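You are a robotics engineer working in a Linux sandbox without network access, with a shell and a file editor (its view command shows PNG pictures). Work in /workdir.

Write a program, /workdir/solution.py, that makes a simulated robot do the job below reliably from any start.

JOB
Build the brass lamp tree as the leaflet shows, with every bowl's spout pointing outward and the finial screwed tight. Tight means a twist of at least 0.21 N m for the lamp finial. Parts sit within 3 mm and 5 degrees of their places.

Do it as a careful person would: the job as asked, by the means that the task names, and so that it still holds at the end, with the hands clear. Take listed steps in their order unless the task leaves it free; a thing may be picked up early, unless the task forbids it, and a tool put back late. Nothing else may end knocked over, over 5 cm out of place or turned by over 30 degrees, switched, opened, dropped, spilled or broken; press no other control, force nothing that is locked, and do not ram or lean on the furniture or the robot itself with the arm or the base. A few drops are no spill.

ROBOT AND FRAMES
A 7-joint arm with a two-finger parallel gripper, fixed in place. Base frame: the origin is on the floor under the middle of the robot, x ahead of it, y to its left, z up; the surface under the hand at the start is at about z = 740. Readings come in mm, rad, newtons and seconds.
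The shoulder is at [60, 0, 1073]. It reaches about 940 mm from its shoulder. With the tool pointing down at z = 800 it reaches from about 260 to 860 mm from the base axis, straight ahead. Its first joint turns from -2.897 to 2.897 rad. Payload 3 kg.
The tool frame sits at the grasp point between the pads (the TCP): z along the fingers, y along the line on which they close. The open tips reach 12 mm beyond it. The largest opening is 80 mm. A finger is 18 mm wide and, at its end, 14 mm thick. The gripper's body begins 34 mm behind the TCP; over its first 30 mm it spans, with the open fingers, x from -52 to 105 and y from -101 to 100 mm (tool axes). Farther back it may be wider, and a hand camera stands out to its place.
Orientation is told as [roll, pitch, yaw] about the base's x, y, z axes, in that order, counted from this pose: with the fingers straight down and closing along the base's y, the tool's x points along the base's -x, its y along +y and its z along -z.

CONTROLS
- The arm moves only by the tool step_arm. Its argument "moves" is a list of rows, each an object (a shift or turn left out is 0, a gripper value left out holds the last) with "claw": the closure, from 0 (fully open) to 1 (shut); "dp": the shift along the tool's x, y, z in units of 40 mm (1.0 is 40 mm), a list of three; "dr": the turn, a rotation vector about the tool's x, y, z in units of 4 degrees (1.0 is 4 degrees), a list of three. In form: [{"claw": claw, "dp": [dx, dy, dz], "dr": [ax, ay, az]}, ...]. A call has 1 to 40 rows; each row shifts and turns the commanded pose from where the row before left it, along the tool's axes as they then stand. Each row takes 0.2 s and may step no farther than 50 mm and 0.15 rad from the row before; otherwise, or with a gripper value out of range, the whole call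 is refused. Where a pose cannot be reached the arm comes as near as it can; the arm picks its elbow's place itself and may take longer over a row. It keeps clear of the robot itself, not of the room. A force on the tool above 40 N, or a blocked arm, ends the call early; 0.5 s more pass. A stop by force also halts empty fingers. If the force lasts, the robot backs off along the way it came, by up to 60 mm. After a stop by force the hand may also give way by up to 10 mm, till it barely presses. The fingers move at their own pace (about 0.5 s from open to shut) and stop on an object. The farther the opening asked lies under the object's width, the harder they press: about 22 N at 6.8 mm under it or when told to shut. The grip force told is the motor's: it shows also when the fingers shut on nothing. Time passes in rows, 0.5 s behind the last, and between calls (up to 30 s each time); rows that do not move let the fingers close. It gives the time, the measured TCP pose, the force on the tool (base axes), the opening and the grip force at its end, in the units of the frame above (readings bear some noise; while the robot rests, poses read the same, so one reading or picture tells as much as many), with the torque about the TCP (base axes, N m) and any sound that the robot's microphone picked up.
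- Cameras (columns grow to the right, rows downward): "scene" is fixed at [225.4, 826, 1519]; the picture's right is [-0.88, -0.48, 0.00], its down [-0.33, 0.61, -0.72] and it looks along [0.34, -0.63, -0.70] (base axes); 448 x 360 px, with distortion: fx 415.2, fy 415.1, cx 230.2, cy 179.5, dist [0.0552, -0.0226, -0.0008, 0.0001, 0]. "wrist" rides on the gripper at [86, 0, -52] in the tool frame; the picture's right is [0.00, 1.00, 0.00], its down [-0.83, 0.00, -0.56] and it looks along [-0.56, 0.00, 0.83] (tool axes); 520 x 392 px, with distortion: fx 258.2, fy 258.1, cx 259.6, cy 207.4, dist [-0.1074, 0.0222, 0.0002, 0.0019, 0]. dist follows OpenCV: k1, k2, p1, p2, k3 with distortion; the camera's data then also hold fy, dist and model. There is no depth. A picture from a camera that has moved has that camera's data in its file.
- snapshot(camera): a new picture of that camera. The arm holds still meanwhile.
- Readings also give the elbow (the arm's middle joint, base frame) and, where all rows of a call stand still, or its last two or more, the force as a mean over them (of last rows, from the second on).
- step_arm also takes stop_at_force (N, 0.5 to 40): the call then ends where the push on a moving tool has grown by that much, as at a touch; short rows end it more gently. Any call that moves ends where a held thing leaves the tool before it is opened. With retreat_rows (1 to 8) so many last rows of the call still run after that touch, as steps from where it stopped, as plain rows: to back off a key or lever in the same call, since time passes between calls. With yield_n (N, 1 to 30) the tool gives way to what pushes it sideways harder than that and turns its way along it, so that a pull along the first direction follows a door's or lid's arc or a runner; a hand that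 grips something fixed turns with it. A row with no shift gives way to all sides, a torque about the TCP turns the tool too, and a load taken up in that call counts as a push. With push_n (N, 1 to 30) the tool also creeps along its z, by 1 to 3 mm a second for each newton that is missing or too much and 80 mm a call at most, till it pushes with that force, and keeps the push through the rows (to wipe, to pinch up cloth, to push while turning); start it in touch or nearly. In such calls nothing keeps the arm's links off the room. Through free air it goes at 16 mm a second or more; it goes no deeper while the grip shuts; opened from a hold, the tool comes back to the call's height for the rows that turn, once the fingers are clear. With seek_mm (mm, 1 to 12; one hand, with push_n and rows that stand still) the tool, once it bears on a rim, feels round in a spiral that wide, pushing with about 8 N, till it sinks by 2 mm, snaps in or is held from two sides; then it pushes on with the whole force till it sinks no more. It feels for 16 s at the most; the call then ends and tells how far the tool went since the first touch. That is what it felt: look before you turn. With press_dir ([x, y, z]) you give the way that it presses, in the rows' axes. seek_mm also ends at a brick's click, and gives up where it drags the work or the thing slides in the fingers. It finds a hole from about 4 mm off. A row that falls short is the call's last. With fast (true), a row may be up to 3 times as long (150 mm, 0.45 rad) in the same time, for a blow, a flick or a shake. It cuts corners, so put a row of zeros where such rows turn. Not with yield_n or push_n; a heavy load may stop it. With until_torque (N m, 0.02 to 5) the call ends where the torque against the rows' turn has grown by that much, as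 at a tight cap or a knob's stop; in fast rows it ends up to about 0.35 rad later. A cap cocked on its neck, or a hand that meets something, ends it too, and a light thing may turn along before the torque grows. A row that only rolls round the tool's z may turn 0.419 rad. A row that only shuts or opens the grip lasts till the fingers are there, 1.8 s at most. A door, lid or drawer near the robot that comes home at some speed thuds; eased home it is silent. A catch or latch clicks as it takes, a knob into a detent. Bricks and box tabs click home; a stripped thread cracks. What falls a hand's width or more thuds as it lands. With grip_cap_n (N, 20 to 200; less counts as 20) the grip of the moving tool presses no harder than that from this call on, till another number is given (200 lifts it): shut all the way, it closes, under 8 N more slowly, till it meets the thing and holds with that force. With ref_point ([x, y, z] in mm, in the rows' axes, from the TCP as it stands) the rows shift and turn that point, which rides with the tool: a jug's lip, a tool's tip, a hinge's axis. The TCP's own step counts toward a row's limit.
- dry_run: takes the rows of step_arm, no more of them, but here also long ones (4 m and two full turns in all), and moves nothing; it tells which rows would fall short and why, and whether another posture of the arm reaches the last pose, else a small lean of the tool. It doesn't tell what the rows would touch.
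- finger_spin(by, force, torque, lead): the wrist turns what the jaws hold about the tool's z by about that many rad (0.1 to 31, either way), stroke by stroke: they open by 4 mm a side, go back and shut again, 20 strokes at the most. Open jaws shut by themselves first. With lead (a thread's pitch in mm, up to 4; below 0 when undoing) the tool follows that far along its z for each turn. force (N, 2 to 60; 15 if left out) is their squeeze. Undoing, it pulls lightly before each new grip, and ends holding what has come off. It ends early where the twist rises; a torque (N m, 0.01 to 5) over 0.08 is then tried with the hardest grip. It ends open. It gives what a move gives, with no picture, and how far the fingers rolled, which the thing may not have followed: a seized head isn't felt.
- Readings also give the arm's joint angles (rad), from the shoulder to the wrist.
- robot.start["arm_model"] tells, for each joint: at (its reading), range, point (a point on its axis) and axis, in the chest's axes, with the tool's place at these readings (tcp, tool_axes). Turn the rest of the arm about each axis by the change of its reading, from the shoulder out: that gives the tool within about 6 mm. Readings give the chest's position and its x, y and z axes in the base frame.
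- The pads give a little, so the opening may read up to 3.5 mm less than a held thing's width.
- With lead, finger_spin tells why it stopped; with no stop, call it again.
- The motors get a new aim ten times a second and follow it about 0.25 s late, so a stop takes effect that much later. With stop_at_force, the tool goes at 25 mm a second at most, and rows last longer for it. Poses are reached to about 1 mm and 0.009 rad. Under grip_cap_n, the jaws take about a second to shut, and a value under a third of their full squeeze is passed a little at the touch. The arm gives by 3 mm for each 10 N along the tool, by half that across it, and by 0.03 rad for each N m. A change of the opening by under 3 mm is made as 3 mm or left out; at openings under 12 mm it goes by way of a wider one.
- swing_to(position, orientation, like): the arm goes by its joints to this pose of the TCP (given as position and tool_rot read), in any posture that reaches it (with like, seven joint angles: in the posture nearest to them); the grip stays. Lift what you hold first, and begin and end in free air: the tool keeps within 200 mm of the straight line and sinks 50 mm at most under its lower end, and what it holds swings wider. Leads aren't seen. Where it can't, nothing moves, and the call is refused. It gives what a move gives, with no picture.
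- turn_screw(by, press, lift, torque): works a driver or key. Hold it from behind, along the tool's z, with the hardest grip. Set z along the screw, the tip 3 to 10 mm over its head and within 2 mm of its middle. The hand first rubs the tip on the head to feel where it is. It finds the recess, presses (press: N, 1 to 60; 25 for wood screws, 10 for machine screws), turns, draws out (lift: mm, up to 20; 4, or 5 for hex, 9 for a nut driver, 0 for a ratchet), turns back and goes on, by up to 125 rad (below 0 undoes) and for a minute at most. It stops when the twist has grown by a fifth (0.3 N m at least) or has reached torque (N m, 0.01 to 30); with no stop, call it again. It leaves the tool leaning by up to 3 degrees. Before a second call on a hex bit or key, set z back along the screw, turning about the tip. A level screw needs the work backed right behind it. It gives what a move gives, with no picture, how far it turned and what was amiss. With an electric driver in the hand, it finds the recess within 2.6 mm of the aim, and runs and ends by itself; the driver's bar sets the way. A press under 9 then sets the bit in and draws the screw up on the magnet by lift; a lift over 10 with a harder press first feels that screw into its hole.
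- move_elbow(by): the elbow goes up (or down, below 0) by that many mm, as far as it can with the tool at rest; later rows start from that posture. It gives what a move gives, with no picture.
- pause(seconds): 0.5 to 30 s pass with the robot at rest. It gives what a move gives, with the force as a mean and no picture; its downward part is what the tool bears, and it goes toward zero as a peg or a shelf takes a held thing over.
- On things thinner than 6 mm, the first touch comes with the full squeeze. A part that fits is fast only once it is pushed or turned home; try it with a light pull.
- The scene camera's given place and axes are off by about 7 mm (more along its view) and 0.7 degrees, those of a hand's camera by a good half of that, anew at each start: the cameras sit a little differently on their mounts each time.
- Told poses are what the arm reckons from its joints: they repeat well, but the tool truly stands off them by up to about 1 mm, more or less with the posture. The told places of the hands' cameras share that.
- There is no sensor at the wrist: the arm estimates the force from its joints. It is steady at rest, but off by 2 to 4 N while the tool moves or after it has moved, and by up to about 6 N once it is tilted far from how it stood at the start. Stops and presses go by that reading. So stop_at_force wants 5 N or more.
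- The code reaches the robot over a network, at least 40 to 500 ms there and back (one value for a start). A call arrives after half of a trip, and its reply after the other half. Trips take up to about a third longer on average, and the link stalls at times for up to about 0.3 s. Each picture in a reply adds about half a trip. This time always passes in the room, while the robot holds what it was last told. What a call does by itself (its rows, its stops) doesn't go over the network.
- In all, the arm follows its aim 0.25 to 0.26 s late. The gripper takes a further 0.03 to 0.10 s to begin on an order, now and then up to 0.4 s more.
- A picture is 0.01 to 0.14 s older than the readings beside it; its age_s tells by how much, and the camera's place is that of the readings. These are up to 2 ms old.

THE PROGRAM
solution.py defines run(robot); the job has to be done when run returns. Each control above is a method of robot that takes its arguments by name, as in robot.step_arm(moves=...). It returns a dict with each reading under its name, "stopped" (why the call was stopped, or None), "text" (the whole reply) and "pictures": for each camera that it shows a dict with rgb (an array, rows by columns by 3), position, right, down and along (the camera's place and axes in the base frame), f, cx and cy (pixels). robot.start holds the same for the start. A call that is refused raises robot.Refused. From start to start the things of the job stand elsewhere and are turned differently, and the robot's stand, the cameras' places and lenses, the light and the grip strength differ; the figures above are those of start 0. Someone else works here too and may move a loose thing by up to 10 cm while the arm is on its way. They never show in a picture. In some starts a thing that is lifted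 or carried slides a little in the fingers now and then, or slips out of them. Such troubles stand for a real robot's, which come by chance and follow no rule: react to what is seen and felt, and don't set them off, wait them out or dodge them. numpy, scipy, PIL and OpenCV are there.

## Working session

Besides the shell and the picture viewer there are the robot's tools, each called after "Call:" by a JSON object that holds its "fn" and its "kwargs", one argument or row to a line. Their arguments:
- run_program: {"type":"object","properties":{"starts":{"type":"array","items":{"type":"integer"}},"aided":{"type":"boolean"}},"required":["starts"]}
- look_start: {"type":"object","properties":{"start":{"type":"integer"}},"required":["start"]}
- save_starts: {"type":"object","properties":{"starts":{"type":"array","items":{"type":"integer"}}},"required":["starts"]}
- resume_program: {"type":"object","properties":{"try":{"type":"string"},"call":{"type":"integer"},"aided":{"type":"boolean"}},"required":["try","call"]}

Start 0 reads:
clock: 0.0
position: [468.8, 44.7, 1032.6]
tool_rot: [0.004, 0.005, -0.007]
wrist_force: [0.0, 0.0, 0.0]
ft_torque: [0.0, 0.0, 0.0]
grip_width: 80.1
gripper_force: 0.1
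joint angles: [0.096, -0.365, 0.01, 2.56, 0.009, 0.951, 0.11]
elbow: [25.1, -3.1, 1398.0]
chest position: [0.0, 0.1, 1073.2]
chest axes: [[1.0, 0.0, 0.0], [0.0, 1.0, 0.0], [0.0, 0.0, 1.0]]
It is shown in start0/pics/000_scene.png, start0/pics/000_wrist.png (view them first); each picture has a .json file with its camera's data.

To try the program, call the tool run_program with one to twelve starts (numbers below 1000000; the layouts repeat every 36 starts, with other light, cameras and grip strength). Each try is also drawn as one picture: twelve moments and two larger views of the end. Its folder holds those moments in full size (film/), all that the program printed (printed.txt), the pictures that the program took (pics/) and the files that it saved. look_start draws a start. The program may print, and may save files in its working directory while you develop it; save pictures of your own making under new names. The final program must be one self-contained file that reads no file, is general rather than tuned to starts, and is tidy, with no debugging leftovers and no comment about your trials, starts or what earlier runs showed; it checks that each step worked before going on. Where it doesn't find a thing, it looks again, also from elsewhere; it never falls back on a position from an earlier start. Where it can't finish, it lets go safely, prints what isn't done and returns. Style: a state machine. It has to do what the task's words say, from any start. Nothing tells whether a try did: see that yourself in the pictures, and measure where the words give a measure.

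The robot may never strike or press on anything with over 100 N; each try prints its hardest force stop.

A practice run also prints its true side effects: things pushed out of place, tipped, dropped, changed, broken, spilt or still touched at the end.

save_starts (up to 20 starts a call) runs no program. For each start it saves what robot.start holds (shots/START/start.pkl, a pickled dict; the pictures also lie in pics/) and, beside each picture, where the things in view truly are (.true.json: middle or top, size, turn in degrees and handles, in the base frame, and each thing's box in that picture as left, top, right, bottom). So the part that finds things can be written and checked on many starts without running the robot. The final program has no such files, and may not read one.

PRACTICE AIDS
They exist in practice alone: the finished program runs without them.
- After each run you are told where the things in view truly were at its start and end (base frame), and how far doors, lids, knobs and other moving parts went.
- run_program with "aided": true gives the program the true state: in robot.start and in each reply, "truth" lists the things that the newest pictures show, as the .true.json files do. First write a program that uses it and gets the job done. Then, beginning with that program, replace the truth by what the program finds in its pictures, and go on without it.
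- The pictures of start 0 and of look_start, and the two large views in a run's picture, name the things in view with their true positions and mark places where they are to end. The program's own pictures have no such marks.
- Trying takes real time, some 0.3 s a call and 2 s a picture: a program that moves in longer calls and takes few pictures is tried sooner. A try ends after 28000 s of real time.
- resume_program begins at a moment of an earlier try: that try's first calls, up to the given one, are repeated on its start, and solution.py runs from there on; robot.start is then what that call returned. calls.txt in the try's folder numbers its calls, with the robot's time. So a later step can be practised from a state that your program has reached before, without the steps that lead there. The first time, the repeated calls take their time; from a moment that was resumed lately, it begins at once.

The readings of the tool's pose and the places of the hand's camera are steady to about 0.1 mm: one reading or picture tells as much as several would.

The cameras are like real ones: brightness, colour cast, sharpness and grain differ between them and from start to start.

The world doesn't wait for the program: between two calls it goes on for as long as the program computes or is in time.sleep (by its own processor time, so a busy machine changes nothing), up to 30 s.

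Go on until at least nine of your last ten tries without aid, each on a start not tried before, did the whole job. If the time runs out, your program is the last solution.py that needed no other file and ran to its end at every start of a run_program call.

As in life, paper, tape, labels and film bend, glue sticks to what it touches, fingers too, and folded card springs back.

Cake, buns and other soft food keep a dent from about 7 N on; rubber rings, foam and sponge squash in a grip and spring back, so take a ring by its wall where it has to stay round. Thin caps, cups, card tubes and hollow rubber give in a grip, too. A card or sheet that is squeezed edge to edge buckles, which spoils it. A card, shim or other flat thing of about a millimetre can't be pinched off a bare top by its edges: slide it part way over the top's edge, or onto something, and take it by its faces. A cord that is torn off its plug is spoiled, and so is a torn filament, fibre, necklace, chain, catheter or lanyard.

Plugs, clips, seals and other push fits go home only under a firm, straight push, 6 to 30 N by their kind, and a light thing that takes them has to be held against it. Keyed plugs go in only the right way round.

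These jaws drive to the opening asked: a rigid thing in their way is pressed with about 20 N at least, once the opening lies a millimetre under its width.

```bash
cd /workdir; ls -laR . | head -50; cat start0/pics/*.json; nproc; free -g; python3 -c "import cv2, scipy, numpy; print(cv2.__version__, scipy.__version__, numpy.__version__)"
```

```text
.:
total 16
drwxr-xr-x  4 agent agent 4096 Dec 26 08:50 .
drwxr-xr-x 22 root  root  4096 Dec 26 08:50 ..
drwxr-xr-x  2 agent agent 4096 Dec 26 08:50 pics
drwxr-xr-x  3 agent agent 4096 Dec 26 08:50 start0

./pics:
total 8
drwxr-xr-x 2 agent agent 4096 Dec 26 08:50 .
drwxr-xr-x 4 agent agent 4096 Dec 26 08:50 ..

./start0:
total 12
drwxr-xr-x 3 agent agent 4096 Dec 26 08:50 .
drwxr-xr-x 4 agent agent 4096 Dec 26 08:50 ..
drwxr-xr-x 2 agent agent 4096 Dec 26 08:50 pics

./start0/pics:
total 540
drwxr-xr-x 2 agent agent   4096 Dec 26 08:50 .
drwxr-xr-x 3 agent agent   4096 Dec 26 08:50 ..
-rw-r--r-- 1 agent agent    275 Jan  1  1970 000_scene.json
-rw-r--r-- 1 agent agent 238419 Jan  1  1970 000_scene.png
-rw-r--r-- 1 agent agent    270 Jan  1  1970 000_wrist.json
-rw-r--r-- 1 agent agent 294531 Jan  1  1970 000_wrist.png
{"position": [225.4, 826.0, 1519.0], "right": [-0.8784, -0.478, 0.0], "down": [-0.3323, 0.6107, -0.7187], "along": [0.3436, -0.6313, -0.6953], "f": 415.2, "cx": 230.2, "cy": 179.5, "fy": 415.1, "dist": [0.0552, -0.0226, -0.0008, 0.0001, 0], "model": "radial", "age_s": 0.102}{"position": [382.9, 44.4, 1084.7], "right": [0.0072, 1.0, 0.0026], "down": [0.829, -0.0075, 0.5592], "along": [0.5592, -0.0018, -0.8291], "f": 258.2, "cx": 259.6, "cy": 207.4, "fy": 258.1, "dist": [-0.1074, 0.0222, 0.0002, 0.0019, 0], "model": "radial", "age_s": 0.102}2
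               total        used        free      shared  buff/cache   available
Mem:               3           0           3           0           0           3
Swap:              0           0           0
4.12.0 1.16.1 2.3.5
```

View /workdir/start0/pics/000_scene.png

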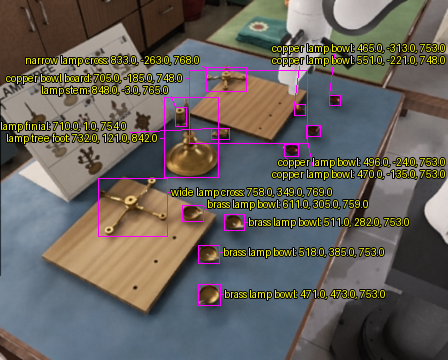

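View /workdir/start0/pics/000_wrist.png

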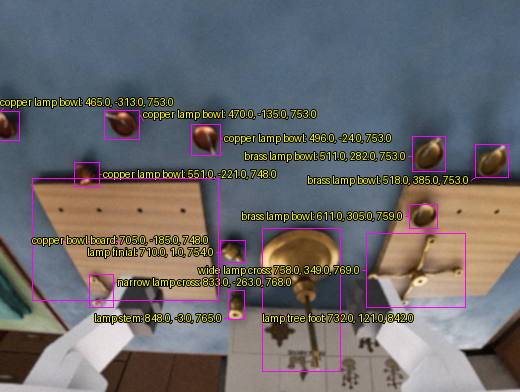

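Call:
{"fn": "save_starts", "kwargs": {
  "starts": [0,1,2,3,4,5,6,7,8,9,10,11,12,13,14,15,16,17,18,19]
}}

```text
shots/0: start.pkl, pics/000_scene.true.json, pics/000_wrist.true.json
shots/1: start.pkl, pics/000_scene.true.json, pics/000_wrist.true.json
shots/2: start.pkl, pics/000_scene.true.json, pics/000_wrist.true.json
shots/3: start.pkl, pics/000_scene.true.json, pics/000_wrist.true.json
shots/4: start.pkl, pics/000_scene.true.json, pics/000_wrist.true.json
shots/5: start.pkl, pics/000_scene.true.json, pics/000_wrist.true.json
shots/6: start.pkl, pics/000_scene.true.json, pics/000_wrist.true.json
shots/7: start.pkl, pics/000_scene.true.json, pics/000_wrist.true.json
shots/8: start.pkl, pics/000_scene.true.json, pics/000_wrist.true.json
shots/9: start.pkl, pics/000_scene.true.json, pics/000_wrist.true.json
shots/10: start.pkl, pics/000_scene.true.json, pics/000_wrist.true.json
shots/11: start.pkl, pics/000_scene.true.json, pics/000_wrist.true.json
shots/12: start.pkl, pics/000_scene.true.json, pics/000_wrist.true.json
shots/13: start.pkl, pics/000_scene.true.json, pics/000_wrist.true.json
shots/14: start.pkl, pics/000_scene.true.json, pics/000_wrist.true.json
shots/15: start.pkl, pics/000_scene.true.json, pics/000_wrist.true.json
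shots/16: start.pkl, pics/000_scene.true.json, pics/000_wrist.true.json
shots/17: start.pkl, pics/000_scene.true.json, pics/000_wrist.true.json
shots/18: start.pkl, pics/000_scene.true.json, pics/000_wrist.true.json
shots/19: start.pkl, pics/000_scene.true.json, pics/000_wrist.true.json
```

Call:
{"fn": "look_start", "kwargs": {
  "start": 1
}}

```text
clock: 0.0
position: [455.8, 110.9, 992.7]
tool_rot: [0.0, 0.0, 0.0]
wrist_force: [0.0, 0.0, 0.0]
ft_torque: [0.0, 0.0, 0.0]
grip_width: 79.9
gripper_force: 0.1
joint angles: [0.267, -0.302, 0.005, 2.618, 0.002, 0.827, 0.271]
elbow: [45.0, -4.0, 1399.1]
chest position: [-0.1, -0.1, 1073.0]
chest axes: [[1.0, 0.0004, 0.0], [-0.0004, 1.0, 0.0], [0.0, 0.0, 1.0]]
pictures: runs/002_start1/pics/000_scene.png, runs/002_start1/pics/000_wrist.png
```

```bash
cd /workdir; ls -R shots/0 runs; cat shots/0/pics/000_scene.true.json; echo; cat shots/0/pics/000_wrist.true.json; python3 -c "
import pickle
d=pickle.load(open('shots/0/start.pkl','rb'))
for k,v in d.items():
    if k=='pictures':
        for c,p in v.items():
            print(c,{a:(b if a!='rgb' else b.shape) for a,b in p.items()})
    else: print(k,v)
"
```

```text
runs:
002_start1

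runs/002_start1:
pics

runs/002_start1/pics:
000_scene.json
000_scene.png
000_wrist.json
000_wrist.png

shots/0:
pics
start.pkl

shots/0/pics:
000_scene.json
000_scene.png
000_scene.true.json
000_wrist.json
000_wrist.png
000_wrist.true.json
{"time_s": 0.0, "things": [{"name": "lamp tree foot", "centre": [732.0, 121.0, 842.0], "size": [146.0, 146.0, 204.0], "yaw": 177.0, "tilt": 0, "foot_top_z": [740.0, 944.0], "box": [164, 97, 218, 177]}, {"name": "brass lamp bowl", "centre": [518.0, 385.0, 753.0], "size": [42.0, 50.0, 27.0], "yaw": -92.0, "tilt": 0, "foot_top_z": [740.0, 767.0], "box": [198, 245, 219, 263]}, {"name": "brass lamp bowl", "centre": [511.0, 282.0, 753.0], "size": [42.0, 50.0, 27.0], "yaw": -94.0, "tilt": 0, "foot_top_z": [740.0, 767.0], "box": [224, 214, 244, 230]}, {"name": "brass lamp bowl", "centre": [471.0, 473.0, 753.0], "size": [42.0, 50.0, 27.0], "yaw": 165.0, "tilt": 0, "foot_top_z": [740.0, 767.0], "box": [198, 284, 220, 305]}, {"name": "brass lamp bowl", "centre": [611.0, 305.0, 759.0], "size": [42.0, 50.0, 27.0], "yaw": -69.0, "tilt": 0, "foot_top_z": [746.0, 773.0], "box": [182, 205, 203, 221]}, {"name": "copper lamp bowl", "centre": [496.0, -24.0, 753.0], "size": [35.0, 42.0, 27.0], "yaw": 115.0, "tilt": 0, "foot_top_z": [740.0, 767.0], "box": [284, 144, 298, 156]}, {"name": "copper lamp bowl", "centre": [551.0, -221.0, 748.0], "size": [35.0, 42.0, 27.0], "yaw": -24.0, "tilt": 50, "foot_top_z": [720.0, 776.0], "box": [294, 104, 305, 115]}, {"name": "copper lamp bowl", "centre": [470.0, -135.0, 753.0], "size": [35.0, 42.0, 27.0], "yaw": -39.0, "tilt": 0, "foot_top_z": [740.0, 767.0], "box": [306, 125, 320, 136]}, {"name": "copper lamp bowl", "centre": [465.0, -313.0, 753.0], "size": [35.0, 42.0, 27.0], "yaw": -121.0, "tilt": 0, "foot_top_z": [740.0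, 767.0], "box": [329, 95, 340, 105]}, {"name": "wide lamp cross", "centre": [758.0, 349.0, 769.0], "size": [195.0, 195.0, 26.0], "yaw": 3.0, "tilt": 0, "foot_top_z": [756.0, 782.0], "box": [98, 178, 167, 236]}, {"name": "lamp stem", "centre": [848.0, -3.0, 765.0], "size": [32.0, 32.0, 50.0], "yaw": 83.0, "tilt": 0, "foot_top_z": [740.0, 790.0], "box": [175, 107, 186, 126]}, {"name": "narrow lamp cross", "centre": [833.0, -263.0, 768.0], "size": [139.0, 139.0, 24.0], "yaw": 117.0, "tilt": 0, "foot_top_z": [756.0, 780.0], "box": [206, 67, 246, 91]}, {"name": "lamp finial", "centre": [710.0, 1.0, 754.0], "size": [29.0, 29.0, 52.0], "yaw": 40.0, "tilt": 90, "foot_top_z": [740.0, 769.0], "box": [211, 128, 229, 139]}, {"name": "copper bowl board", "centre": [705.0, -185.0, 748.0], "size": [280.0, 280.0, 16.0], "yaw": -90.0, "tilt": 0, "foot_top_z": [740.0, 756.0], "box": [189, 70, 307, 143]}]}
{"time_s": 0.0, "things": [{"name": "lamp tree foot", "centre": [732.0, 121.0, 842.0], "size": [146.0, 146.0, 204.0], "yaw": 177.0, "tilt": 0, "foot_top_z": [740.0, 944.0], "box": [262, 228, 340, 371]}, {"name": "brass lamp bowl", "centre": [518.0, 385.0, 753.0], "size": [42.0, 50.0, 27.0], "yaw": -92.0, "tilt": 0, "foot_top_z": [740.0, 767.0], "box": [475, 144, 508, 177]}, {"name": "brass lamp bowl", "centre": [511.0, 282.0, 753.0], "size": [42.0, 50.0, 27.0], "yaw": -94.0, "tilt": 0, "foot_top_z": [740.0, 767.0], "box": [412, 136, 445, 171]}, {"name": "brass lamp bowl", "centre": [471.0, 473.0, 753.0], "size": [42.0, 50.0, 27.0], "yaw": 165.0, "tilt": 0, "foot_top_z": [740.0, 767.0]}, {"name": "brass lamp bowl", "centre": [611.0, 305.0, 759.0], "size": [42.0, 50.0, 27.0], "yaw": -69.0, "tilt": 0, "foot_top_z": [746.0, 773.0], "box": [409, 204, 437, 228]}, {"name": "copper lamp bowl",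 "centre": [496.0, -24.0, 753.0], "size": [35.0, 42.0, 27.0], "yaw": 115.0, "tilt": 0, "foot_top_z": [740.0, 767.0], "box": [191, 124, 220, 155]}, {"name": "copper lamp bowl", "centre": [551.0, -221.0, 748.0], "size": [35.0, 42.0, 27.0], "yaw": -24.0, "tilt": 50, "foot_top_z": [720.0, 776.0], "box": [74, 162, 99, 186]}, {"name": "copper lamp bowl", "centre": [470.0, -135.0, 753.0], "size": [35.0, 42.0, 27.0], "yaw": -39.0, "tilt": 0, "foot_top_z": [740.0, 767.0], "box": [104, 110, 139, 139]}, {"name": "copper lamp bowl", "centre": [465.0, -313.0, 753.0], "size": [35.0, 42.0, 27.0], "yaw": -121.0, "tilt": 0, "foot_top_z": [740.0, 767.0], "box": [-13, 111, 19, 140]}, {"name": "wide lamp cross", "centre": [758.0, 349.0, 769.0], "size": [195.0, 195.0, 26.0], "yaw": 3.0, "tilt": 0, "foot_top_z": [756.0, 782.0], "box": [366, 233, 465, 307]}, {"name": "lamp stem", "centre": [848.0, -3.0, 765.0], "size": [32.0, 32.0, 50.0], "yaw": 83.0, "tilt": 0, "foot_top_z": [740.0, 790.0], "box": [228, 290, 244, 319]}, {"name": "narrow lamp cross", "centre": [833.0, -263.0, 768.0], "size": [139.0, 139.0, 24.0], "yaw": 117.0, "tilt": 0, "foot_top_z": [756.0, 780.0], "box": [89, 274, 113, 307]}, {"name": "lamp finial", "centre": [710.0, 1.0, 754.0], "size": [29.0, 29.0, 52.0], "yaw": 40.0, "tilt": 90, "foot_top_z": [740.0, 769.0], "box": [220, 240, 245, 262]}, {"name": "copper bowl board", "centre": [705.0, -185.0, 748.0], "size": [280.0, 280.0, 16.0], "yaw": -90.0, "tilt": 0, "foot_top_z": [740.0, 756.0], "box": [32, 178, 218, 300]}]}stopped None
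text clock: 0.0
position: [468.8, 44.7, 1032.6]
tool_rot: [0.004, 0.005, -0.007]
wrist_force: [0.0, 0.0, 0.0]
ft_torque: [0.0, 0.0, 0.0]
grip_width: 80.1
gripper_force: 0.1
joint angles: [0.096, -0.365, 0.01, 2.56, 0.009, 0.951, 0.11]
elbow: [25.1, -3.1, 1398.0]
chest position: [0.0, 0.1, 1073.2]
chest axes: [[1.0, 0.0, 0.0], [0.0, 1.0, 0.0], [0.0, 0.0, 1.0]]
clock 0.0
position [468.8, 44.7, 1032.6]
tool_rot [0.004, 0.005, -0.007]
wrist_force [0.0, 0.0, 0.0]
ft_torque [0.0, 0.0, 0.0]
grip_width 80.1
gripper_force 0.1
joint angles [0.096, -0.365, 0.01, 2.56, 0.009, 0.951, 0.11]
elbow [25.1, -3.1, 1398.0]
chest position [0.0, 0.1, 1073.2]
chest axes [[1.0, 0.0, 0.0], [0.0, 1.0, 0.0], [0.0, 0.0, 1.0]]
scene {'position': array([ 225.4,  826. , 1519. ]), 'right': array([-0.8784, -0.478 ,  0.    ]), 'down': array([-0.3323,  0.6107, -0.7187]), 'along': array([ 0.3436, -0.6313, -0.6953]), 'f': 415.2, 'cx': 230.2, 'cy': 179.5, 'fy': 415.1, 'dist': array([ 0.0552, -0.0226, -0.0008,  0.0001,  0.    ]), 'model': 'radial', 'age_s': 0.102, 'rgb': (360, 448, 3)}
wrist {'position': array([ 382.9,   44.4, 1084.7]), 'right': array([0.0072, 1.    , 0.0026]), 'down': array([ 0.829 , -0.0075,  0.5592]), 'along': array([ 0.5592, -0.0018, -0.8291]), 'f': 258.2, 'cx': 259.6, 'cy': 207.4, 'fy': 258.1, 'dist': array([-0.1074,  0.0222,  0.0002,  0.0019,  0.    ]), 'model': 'radial', 'age_s': 0.102, 'rgb': (392, 520, 3)}
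arm_model {'at': [0.09687, -0.36425, 0.01065, 2.55987, 0.00873, 0.95051, 0.10943], 'range': [[-2.86234, 2.86234], [-1.72788, 1.72788], [-2.86234, 2.86234], [0.10472, 3.03687], [-2.86234, 2.86234], [-0.57596, 3.12414], [-3.64774, 2.07694]], 'point': [[60.0, 0.0, 0.0], [60.0, 0.0, 0.0], [-52.1, -10.9, 295.3], [24.6, -2.6, 324.7], [382.3, 35.2, 166.9], [382.3, 35.2, 166.9], [469.3, 44.4, 59.5]], 'axis': [[0.0, 0.0, 1.0], [-0.0966, 0.9953, 0.0], [-0.3546, -0.0344, 0.9344], [-0.1065, 0.9943, -0.0038], [0.8066, 0.0842, -0.585], [-0.1014, 0.9948, 0.0033], [-0.0049, 0.0028, -1.0]], 'slides': [False, False, False, False, False, False, False], 'tcp': [468.8, 44.7, -40.5], 'tool_axes': [[-1.0, 0.0078, 0.0049], [0.0078, 1.0, 0.0028], [-0.0049, 0.0028, -1.0]]}
```

View /workdir/runs/002_start1/pics/000_scene.png

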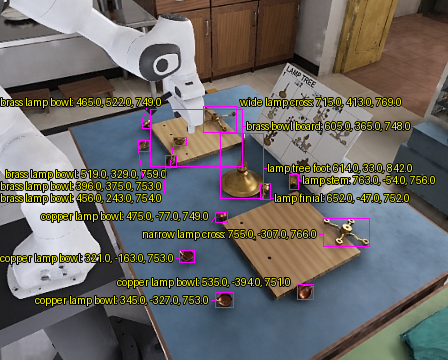

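View /workdir/runs/002_start1/pics/000_wrist.png

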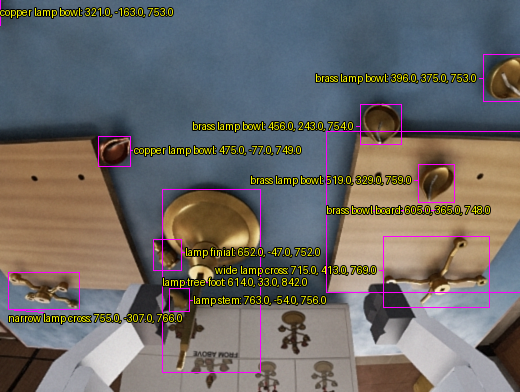

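```bash
cd /workdir; mkdir -p v; cat > tab.py <<'E'
import json,sys,glob,pickle
for s in map(int,sys.argv[1:]):
    th={}
    for c in ['scene','wrist']:
        for t in json.load(open(f'shots/{s}/pics/000_{c}.true.json'))['things']:
            th[(t['name'],tuple(t['centre']))]=t
    d=pickle.load(open(f'shots/{s}/start.pkl','rb'))
    print('== start',s,d['position'],d['tool_rot'],d['pictures']['scene']['position'],d['pictures']['scene']['f'],d['pictures']['wrist']['f'], d['chest position'])
    for k in sorted(th):
        t=th[k]; print('  ',t['name'].ljust(20),t['centre'],t['size'],t['yaw'],t['tilt'],t['foot_top_z'], {a:b for a,b in t.items() if a not in ('name','centre','size','yaw','tilt','foot_top_z','box')} or '')
E
python3 tab.py 1 2 3 4 5 6 7
python3 -c "
import cv2,numpy as np
ims=[cv2.imread(f'shots/{s}/pics/000_scene.png') for s in range(12)]
print([i.shape for i in ims])
cv2.imwrite('v/a.png',np.vstack([np.hstack(ims[i*4:i*4+4]) for i in range(3)]))
ims=[cv2.imread(f'shots/{s}/pics/000_wrist.png') for s in range(12)]
cv2.imwrite('v/b.png',np.vstack([np.hstack(ims[i*4:i*4+4]) for i in range(3)]))
"
```

```text
== start 1 [455.8, 110.9, 992.7] [0.0, 0.0, 0.0] [ 120.5 -719.1 1539.6] 358.7 258.2 [-0.1, -0.1, 1073.0]
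   brass bowl board     [605.0, 365.0, 748.0] [280.0, 280.0, 16.0] -90.0 0 [740.0, 756.0] 
   brass lamp bowl      [396.0, 375.0, 753.0] [42.0, 50.0, 27.0] 145.0 0 [740.0, 767.0] 
   brass lamp bowl      [456.0, 243.0, 754.0] [42.0, 50.0, 27.0] 83.0 43 [724.0, 785.0] 
   brass lamp bowl      [465.0, 522.0, 749.0] [42.0, 50.0, 27.0] 159.0 43 [717.0, 782.0] 
   brass lamp bowl      [519.0, 329.0, 759.0] [42.0, 50.0, 27.0] 85.0 0 [746.0, 773.0] 
   copper lamp bowl     [321.0, -163.0, 753.0] [35.0, 42.0, 27.0] -151.0 0 [740.0, 767.0] 
   copper lamp bowl     [345.0, -327.0, 753.0] [35.0, 42.0, 27.0] -114.0 0 [740.0, 767.0] 
   copper lamp bowl     [475.0, -77.0, 749.0] [35.0, 42.0, 27.0] -165.0 50 [719.0, 778.0] 
   copper lamp bowl     [535.0, -394.0, 751.0] [35.0, 42.0, 27.0] 111.0 50 [726.0, 777.0] 
   lamp finial          [652.0, -47.0, 752.0] [29.0, 29.0, 52.0] -51.0 110 [728.0, 776.0] 
   lamp stem            [763.0, -54.0, 756.0] [32.0, 32.0, 50.0] -36.0 90 [737.0, 775.0] 
   lamp tree foot       [614.0, 33.0, 842.0] [146.0, 146.0, 204.0] 84.0 0 [740.0, 944.0] 
   narrow lamp cross    [755.0, -307.0, 766.0] [139.0, 139.0, 24.0] -64.0 13 [733.0, 799.0] 
   wide lamp cross      [715.0, 413.0, 769.0] [195.0, 195.0, 26.0] -2.0 0 [756.0, 782.0] 
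== start 2 [399.7, -275.2, 1035.9] [0.001, 0.0, 0.0] [ 951.7  394.  1404.2] 364.6 258.2 [-0.0, 0.1, 1072.9]
   brass lamp bowl      [574.0, -106.0, 753.0] [42.0, 50.0, 27.0] 130.0 0 [740.0, 767.0] 
   brass lamp bowl      [603.0, 26.0, 753.0] [42.0, 50.0, 27.0] -121.0 0 [740.0, 767.0] 
   brass lamp bowl      [648.0, -216.0, 759.0] [42.0, 50.0, 27.0] -114.0 0 [746.0, 773.0] 
   brass lamp bowl      [684.0, -43.0, 753.0] [42.0, 50.0, 27.0] 167.0 0 [740.0, 767.0] 
   copper lamp bowl     [205.0, -676.0, 752.0] [35.0, 42.0, 27.0] 41.0 49 [723.0, 782.0] 
   copper lamp bowl     [246.0, -470.0, 753.0] [35.0, 42.0, 27.0] -79.0 0 [740.0, 767.0] 
   copper lamp bowl     [342.0, -403.0, 753.0] [35.0, 42.0, 27.0] -108.0 0 [740.0, 767.0] 
   copper lamp bowl     [406.0, -440.0, 750.0] [35.0, 42.0, 27.0] -165.0 50 [724.0, 776.0] 
   lamp finial          [495.0, -641.0, 782.0] [29.0, 29.0, 52.0] 43.0 0 [756.0, 808.0] 
   lamp stem            [466.0, -558.0, 781.0] [32.0, 32.0, 50.0] 74.0 0 [756.0, 806.0] 
   lamp tree foot       [580.0, -423.0, 842.0] [146.0, 146.0, 204.0] 45.0 0 [740.0, 944.0] 
   narrow lamp cross    [399.0, -728.0, 768.0] [139.0, 139.0, 24.0] -119.0 0 [756.0, 780.0] 
   wide lamp cross      [813.0, -255.0, 769.0] [195.0, 195.0, 26.0] -90.0 0 [756.0, 782.0] 
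== start 3 [395.2, -257.1, 1008.4] [0.0, 0.0, 0.0] [ -81.4  798.8 1818.8] 483.7 258.2 [0.1, -0.0, 1073.0]
   brass lamp bowl      [374.0, 255.0, 753.0] [42.0, 50.0, 27.0] 65.0 0 [740.0, 767.0] 
   brass lamp bowl      [450.0, 407.0, 749.0] [42.0, 50.0, 27.0] -170.0 43 [717.0, 782.0] 
   brass lamp bowl      [511.0, 206.0, 759.0] [42.0, 50.0, 27.0] -69.0 0 [746.0, 773.0] 
   brass lamp bowl      [519.0, 279.0, 759.0] [42.0, 50.0, 27.0] 85.0 0 [746.0, 773.0] 
   copper bowl board    [605.0, -285.0, 748.0] [280.0, 280.0, 16.0] -90.0 0 [740.0, 756.0] 
   copper lamp bowl     [323.0, -313.0, 753.0] [35.0, 42.0, 27.0] -20.0 0 [740.0, 767.0] 
   copper lamp bowl     [385.0, -136.0, 753.0] [35.0, 42.0, 27.0] -170.0 0 [740.0, 767.0] 
   copper lamp bowl     [388.0, -278.0, 753.0] [35.0, 42.0, 27.0] -64.0 0 [740.0, 767.0] 
   copper lamp bowl     [512.0, -394.0, 759.0] [35.0, 42.0, 27.0] -69.0 0 [746.0, 773.0] 
   lamp finial          [738.0, 40.0, 754.0] [29.0, 29.0, 52.0] -152.0 90 [740.0, 769.0] 
   lamp stem            [703.0, -128.0, 765.0] [32.0, 32.0, 50.0] 62.0 0 [740.0, 790.0] 
   lamp tree foot       [562.0, -7.0, 842.0] [146.0, 146.0, 204.0] 20.0 0 [740.0, 944.0] 
   narrow lamp cross    [664.0, -433.0, 766.0] [139.0, 139.0, 24.0] 71.0 13 [735.0, 798.0] 
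   wide lamp cross      [655.0, 295.0, 769.0] [195.0, 195.0, 26.0] -45.0 0 [756.0, 782.0] 
== start 4 [432.8, 219.0, 1077.0] [0.0, 0.0, 0.0] [ 175.8 -724.9 2042.4] 483.7 258.2 [0.0, 0.1, 1072.8]
   brass lamp bowl      [439.0, 489.0, 753.0] [42.0, 50.0, 27.0] 154.0 0 [740.0, 767.0] 
   brass lamp bowl      [468.0, 390.0, 753.0] [42.0, 50.0, 27.0] -21.0 0 [740.0, 767.0] 
   brass lamp bowl      [551.0, 235.0, 749.0] [42.0, 50.0, 27.0] -103.0 43 [718.0, 779.0] 
   brass lamp bowl      [611.0, 402.0, 759.0] [42.0, 50.0, 27.0] -104.0 0 [746.0, 773.0] 
   copper lamp bowl     [505.0, -214.0, 753.0] [35.0, 42.0, 27.0] -49.0 0 [740.0, 767.0] 
   copper lamp bowl     [572.0, -362.0, 751.0] [35.0, 42.0, 27.0] 22.0 50 [726.0, 777.0] 
   copper lamp bowl     [609.0, -74.0, 753.0] [35.0, 42.0, 27.0] 167.0 0 [740.0, 767.0] 
   copper lamp bowl     [633.0, -288.0, 759.0] [35.0, 42.0, 27.0] 89.0 0 [746.0, 773.0] 
   lamp finial          [845.0, 125.0, 754.0] [29.0, 29.0, 52.0] 3.0 90 [740.0, 769.0] 
   lamp stem            [761.0, -146.0, 781.0] [32.0, 32.0, 50.0] -147.0 0 [756.0, 806.0] 
   lamp tree foot       [694.0, 56.0, 842.0] [146.0, 146.0, 204.0] 172.0 0 [740.0, 944.0] 
   narrow lamp cross    [781.0, -387.0, 767.0] [139.0, 139.0, 24.0] 112.0 14 [734.0, 800.0] 
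   wide lamp cross      [755.0, 345.0, 769.0] [195.0, 195.0, 26.0] -45.0 0 [756.0, 782.0] 
== start 5 [418.5, -175.0, 1056.3] [0.0, -0.002, 0.0] [ 956.9  394.5 1559.6] 431.2 258.2 [0.0, 0.0, 1073.0]
   brass lamp bowl      [664.0, -132.0, 753.0] [42.0, 50.0, 27.0] 63.0 0 [740.0, 767.0] 
   brass lamp bowl      [736.0, 69.0, 753.0] [42.0, 50.0, 27.0] -32.0 0 [740.0, 767.0] 
   brass lamp bowl      [796.0, 25.0, 753.0] [42.0, 50.0, 27.0] -81.0 0 [740.0, 767.0] 
   brass lamp bowl      [858.0, -77.0, 759.0] [42.0, 50.0, 27.0] -149.0 0 [746.0, 773.0] 
   copper lamp bowl     [260.0, -516.0, 753.0] [35.0, 42.0, 27.0] 73.0 0 [740.0, 767.0] 
   copper lamp bowl     [279.0, -428.0, 753.0] [35.0, 42.0, 27.0] 52.0 0 [740.0, 767.0] 
   copper lamp bowl     [319.0, -385.0, 753.0] [35.0, 42.0, 27.0] -137.0 0 [740.0, 767.0] 
   copper lamp bowl     [441.0, -364.0, 753.0] [35.0, 42.0, 27.0] 2.0 180 [740.0, 767.0] 
   lamp finial          [576.0, -452.0, 752.0] [29.0, 29.0, 52.0] 55.0 110 [725.0, 779.0] 
   lamp stem            [618.0, -580.0, 781.0] [32.0, 32.0, 50.0] -18.0 0 [756.0, 806.0] 
   lamp tree foot       [631.0, -347.0, 842.0] [146.0, 146.0, 204.0] 42.0 0 [740.0, 944.0] 
   narrow lamp cross    [482.0, -704.0, 768.0] [139.0, 139.0, 24.0] -45.0 0 [756.0, 780.0] 
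   wide lamp cross      [919.0, -219.0, 769.0] [195.0, 195.0, 26.0] -90.0 0 [756.0, 782.0] 
== start 6 [404.9, -214.6, 1019.3] [0.0, 0.0, 0.0] [ -62.4  609.6 1647.2] 410.4 258.2 [0.1, -0.0, 1073.1]
   brass lamp bowl      [360.0, 374.0, 753.0] [42.0, 50.0, 27.0] 158.0 0 [740.0, 767.0] 
   brass lamp bowl      [367.0, 459.0, 753.0] [42.0, 50.0, 27.0] 178.0 0 [740.0, 767.0] 
   brass lamp bowl      [393.0, 256.0, 753.0] [42.0, 50.0, 27.0] 39.0 0 [740.0, 767.0] 
   brass lamp bowl      [511.0, 305.0, 759.0] [42.0, 50.0, 27.0] -69.0 0 [746.0, 773.0] 
   copper bowl board    [623.0, -190.0, 748.0] [280.0, 280.0, 16.0] -90.0 0 [740.0, 756.0] 
   copper lamp bowl     [346.0, -62.0, 753.0] [35.0, 42.0, 27.0] 37.0 0 [740.0, 767.0] 
   copper lamp bowl     [432.0, -123.0, 753.0] [35.0, 42.0, 27.0] 86.0 0 [740.0, 767.0] 
   copper lamp bowl     [492.0, 12.0, 753.0] [35.0, 42.0, 27.0] 64.0 180 [740.0, 767.0] 
   copper lamp bowl     [536.0, -225.0, 759.0] [35.0, 42.0, 27.0] 85.0 0 [746.0, 773.0] 
   lamp finial          [711.0, -29.0, 752.0] [29.0, 29.0, 52.0] 138.0 109 [726.0, 777.0] 
   lamp stem            [641.0, -81.0, 781.0] [32.0, 32.0, 50.0] 129.0 0 [756.0, 806.0] 
   lamp tree foot       [630.0, 134.0, 842.0] [146.0, 146.0, 204.0] 138.0 0 [740.0, 944.0] 
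   narrow lamp cross    [722.0, -336.0, 767.0] [139.0, 139.0, 24.0] -119.0 15 [731.0, 803.0] 
   wide lamp cross      [655.0, 395.0, 769.0] [195.0, 195.0, 26.0] -45.0 0 [756.0, 782.0] 
== start 7 [396.5, -61.7, 1046.6] [0.002, 0.0, 0.0] [ 322.5  817.8 1525.1] 404.7 258.2 [0.1, -0.0, 1073.0]
   brass lamp bowl      [386.0, 218.0, 753.0] [42.0, 50.0, 27.0] 173.0 0 [740.0, 767.0] 
   brass lamp bowl      [417.0, 369.0, 753.0] [42.0, 50.0, 27.0] -127.0 0 [740.0, 767.0] 
   brass lamp bowl      [477.0, 163.0, 749.0] [42.0, 50.0, 27.0] 7.0 43 [717.0, 782.0] 
   brass lamp bowl      [523.0, 437.0, 759.0] [42.0, 50.0, 27.0] -80.0 0 [746.0, 773.0] 
   copper bowl board    [605.0, -285.0, 748.0] [280.0, 280.0, 16.0] -90.0 0 [740.0, 756.0] 
   copper lamp bowl     [409.0, -316.0, 753.0] [35.0, 42.0, 27.0] -86.0 0 [740.0, 767.0] 
   copper lamp bowl     [445.0, -188.0, 753.0] [35.0, 42.0, 27.0] 88.0 0 [740.0, 767.0] 
   copper lamp bowl     [452.0, -429.0, 749.0] [35.0, 42.0, 27.0] -85.0 49 [719.0, 778.0] 
   copper lamp bowl     [512.0, -177.0, 759.0] [35.0, 42.0, 27.0] -82.0 0 [746.0, 773.0] 
   lamp finial          [610.0, -185.0, 771.0] [29.0, 29.0, 52.0] -126.0 90 [753.0, 788.0] 
   lamp stem            [637.0, -102.0, 765.0] [32.0, 32.0, 50.0] 43.0 0 [740.0, 790.0] 
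   lamp tree foot       [641.0, 50.0, 842.0] [146.0, 146.0, 204.0] -51.0 0 [740.0, 944.0] 
   narrow lamp cross    [717.0, -404.0, 768.0] [139.0, 139.0, 24.0] -136.0 0 [756.0, 780.0] 
   wide lamp cross      [686.0, 388.0, 769.0] [195.0, 195.0, 26.0] -88.0 0 [756.0, 782.0] 
[(360, 448, 3), (360, 448, 3), (360, 448, 3), (360, 448, 3), (360, 448, 3), (360, 448, 3), (360, 448, 3), (360, 448, 3), (360, 448, 3), (360, 448, 3), (360, 448, 3), (360, 448, 3)]
```

View /workdir/v/a.png

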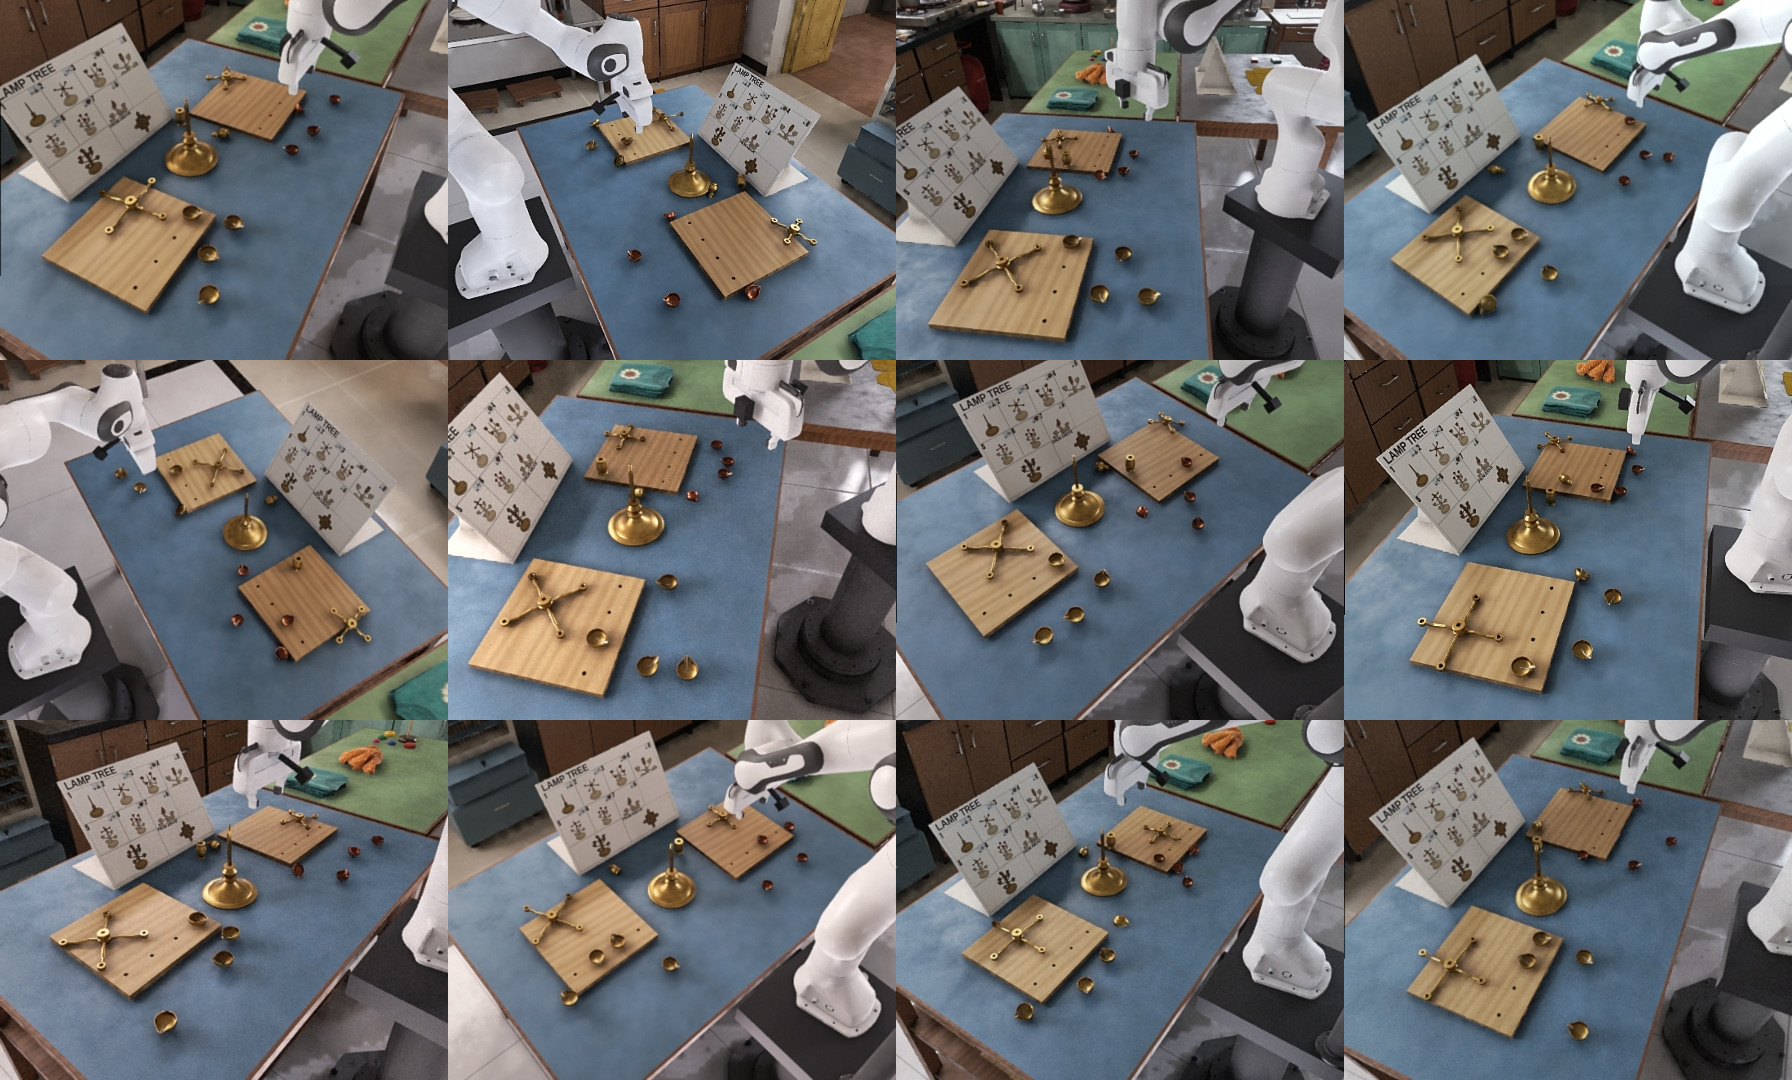

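View /workdir/v/b.png

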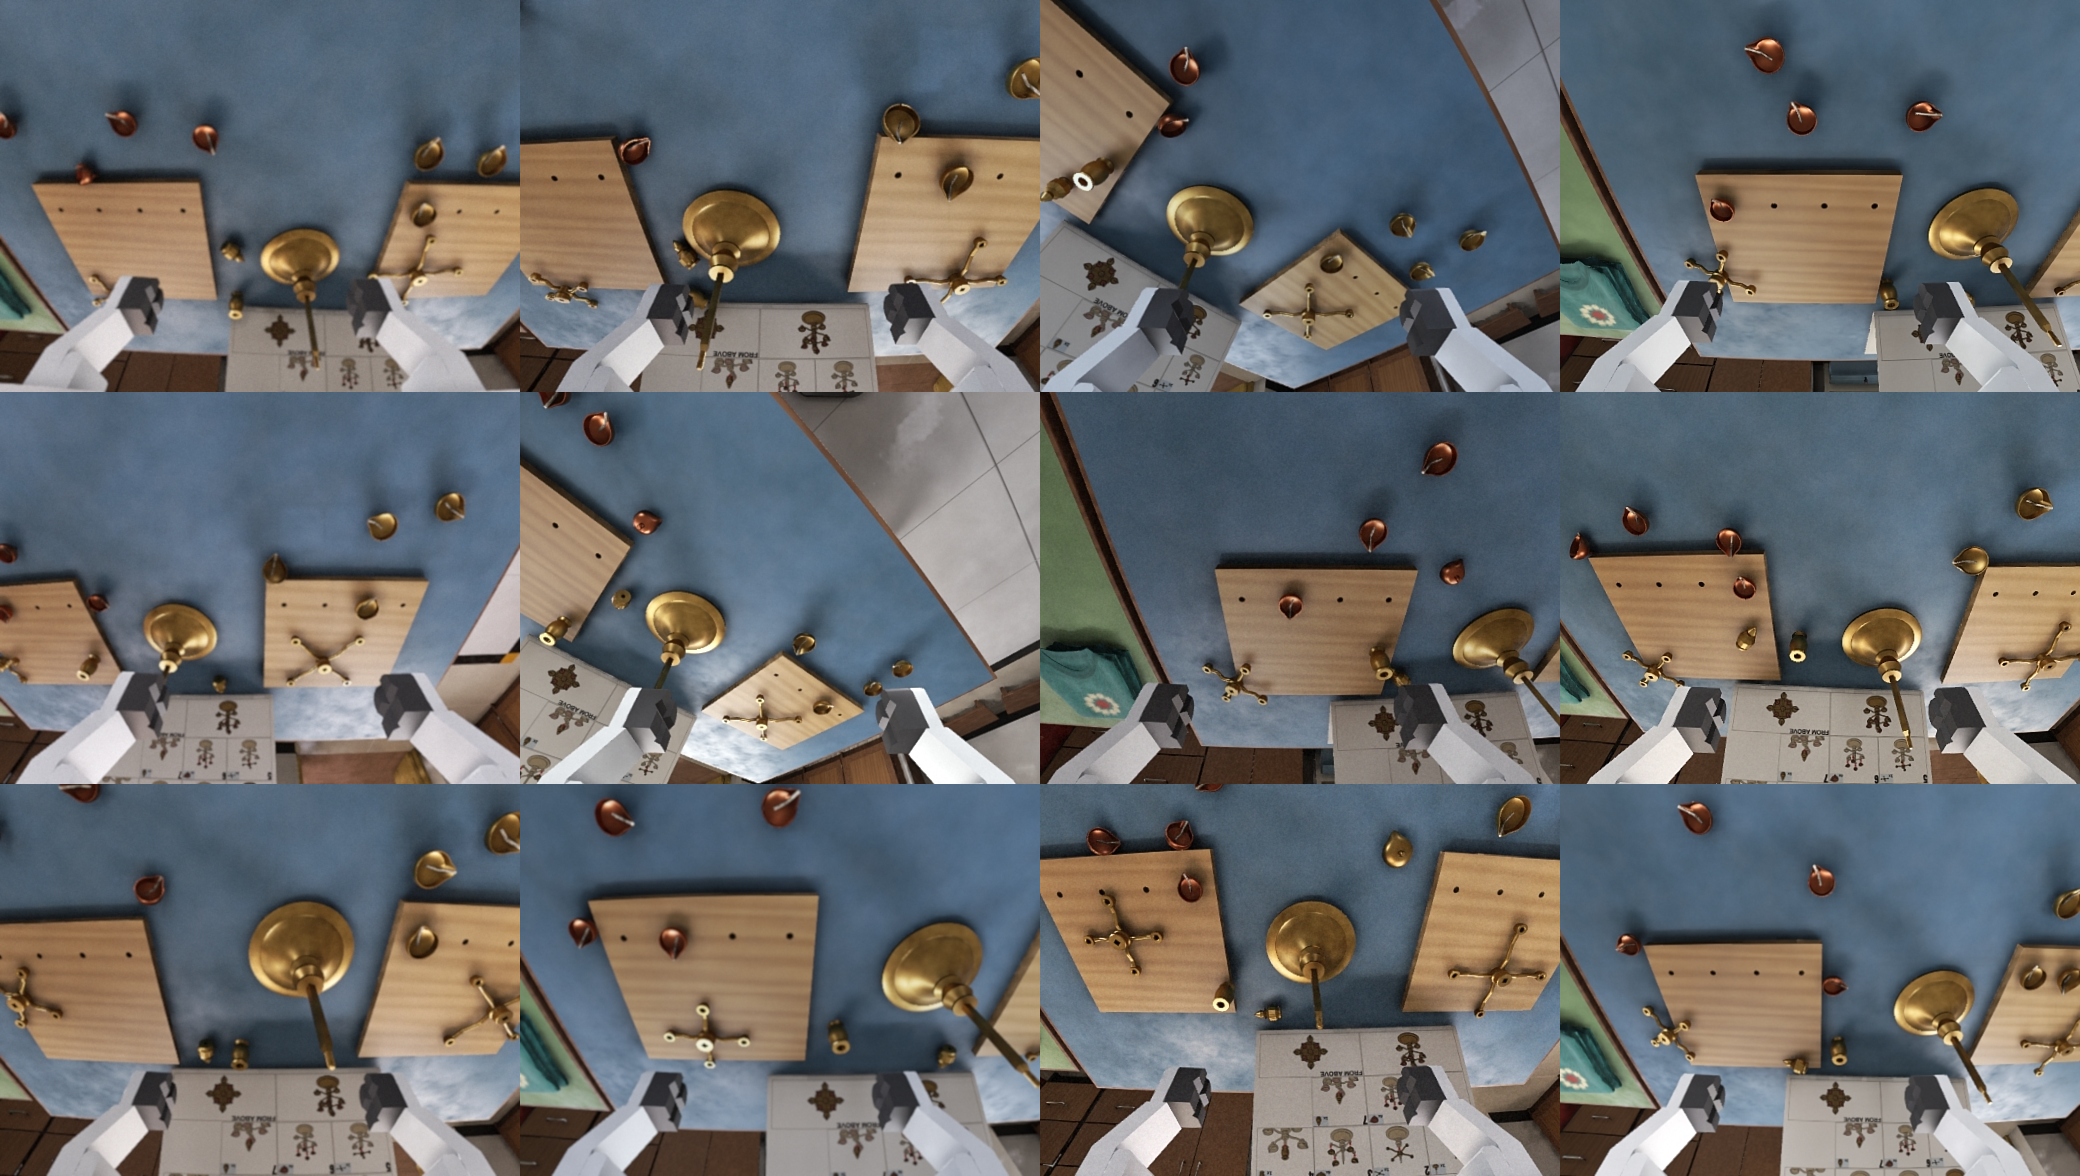

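Call:
{"fn": "save_starts", "kwargs": {
  "starts": [20,21,22,23,24,25,26,27,28,29,30,31,32,33,34,35,36,37,38,39]
}}

```text
shots/20: start.pkl, pics/000_scene.true.json, pics/000_wrist.true.json
shots/21: start.pkl, pics/000_scene.true.json, pics/000_wrist.true.json
shots/22: start.pkl, pics/000_scene.true.json, pics/000_wrist.true.json
shots/23: start.pkl, pics/000_scene.true.json, pics/000_wrist.true.json
shots/24: start.pkl, pics/000_scene.true.json, pics/000_wrist.true.json
shots/25: start.pkl, pics/000_scene.true.json, pics/000_wrist.true.json
shots/26: start.pkl, pics/000_scene.true.json, pics/000_wrist.true.json
shots/27: start.pkl, pics/000_scene.true.json, pics/000_wrist.true.json
shots/28: start.pkl, pics/000_scene.true.json, pics/000_wrist.true.json
shots/29: start.pkl, pics/000_scene.true.json, pics/000_wrist.true.json
shots/30: start.pkl, pics/000_scene.true.json, pics/000_wrist.true.json
shots/31: start.pkl, pics/000_scene.true.json, pics/000_wrist.true.json
shots/32: start.pkl, pics/000_scene.true.json, pics/000_wrist.true.json
shots/33: start.pkl, pics/000_scene.true.json, pics/000_wrist.true.json
shots/34: start.pkl, pics/000_scene.true.json, pics/000_wrist.true.json
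shots/35: start.pkl, pics/000_scene.true.json, pics/000_wrist.true.json
shots/36: start.pkl, pics/000_scene.true.json, pics/000_wrist.true.json
shots/37: start.pkl, pics/000_scene.true.json, pics/000_wrist.true.json
shots/38: start.pkl, pics/000_scene.true.json, pics/000_wrist.true.json
shots/39: start.pkl, pics/000_scene.true.json, pics/000_wrist.true.json
```

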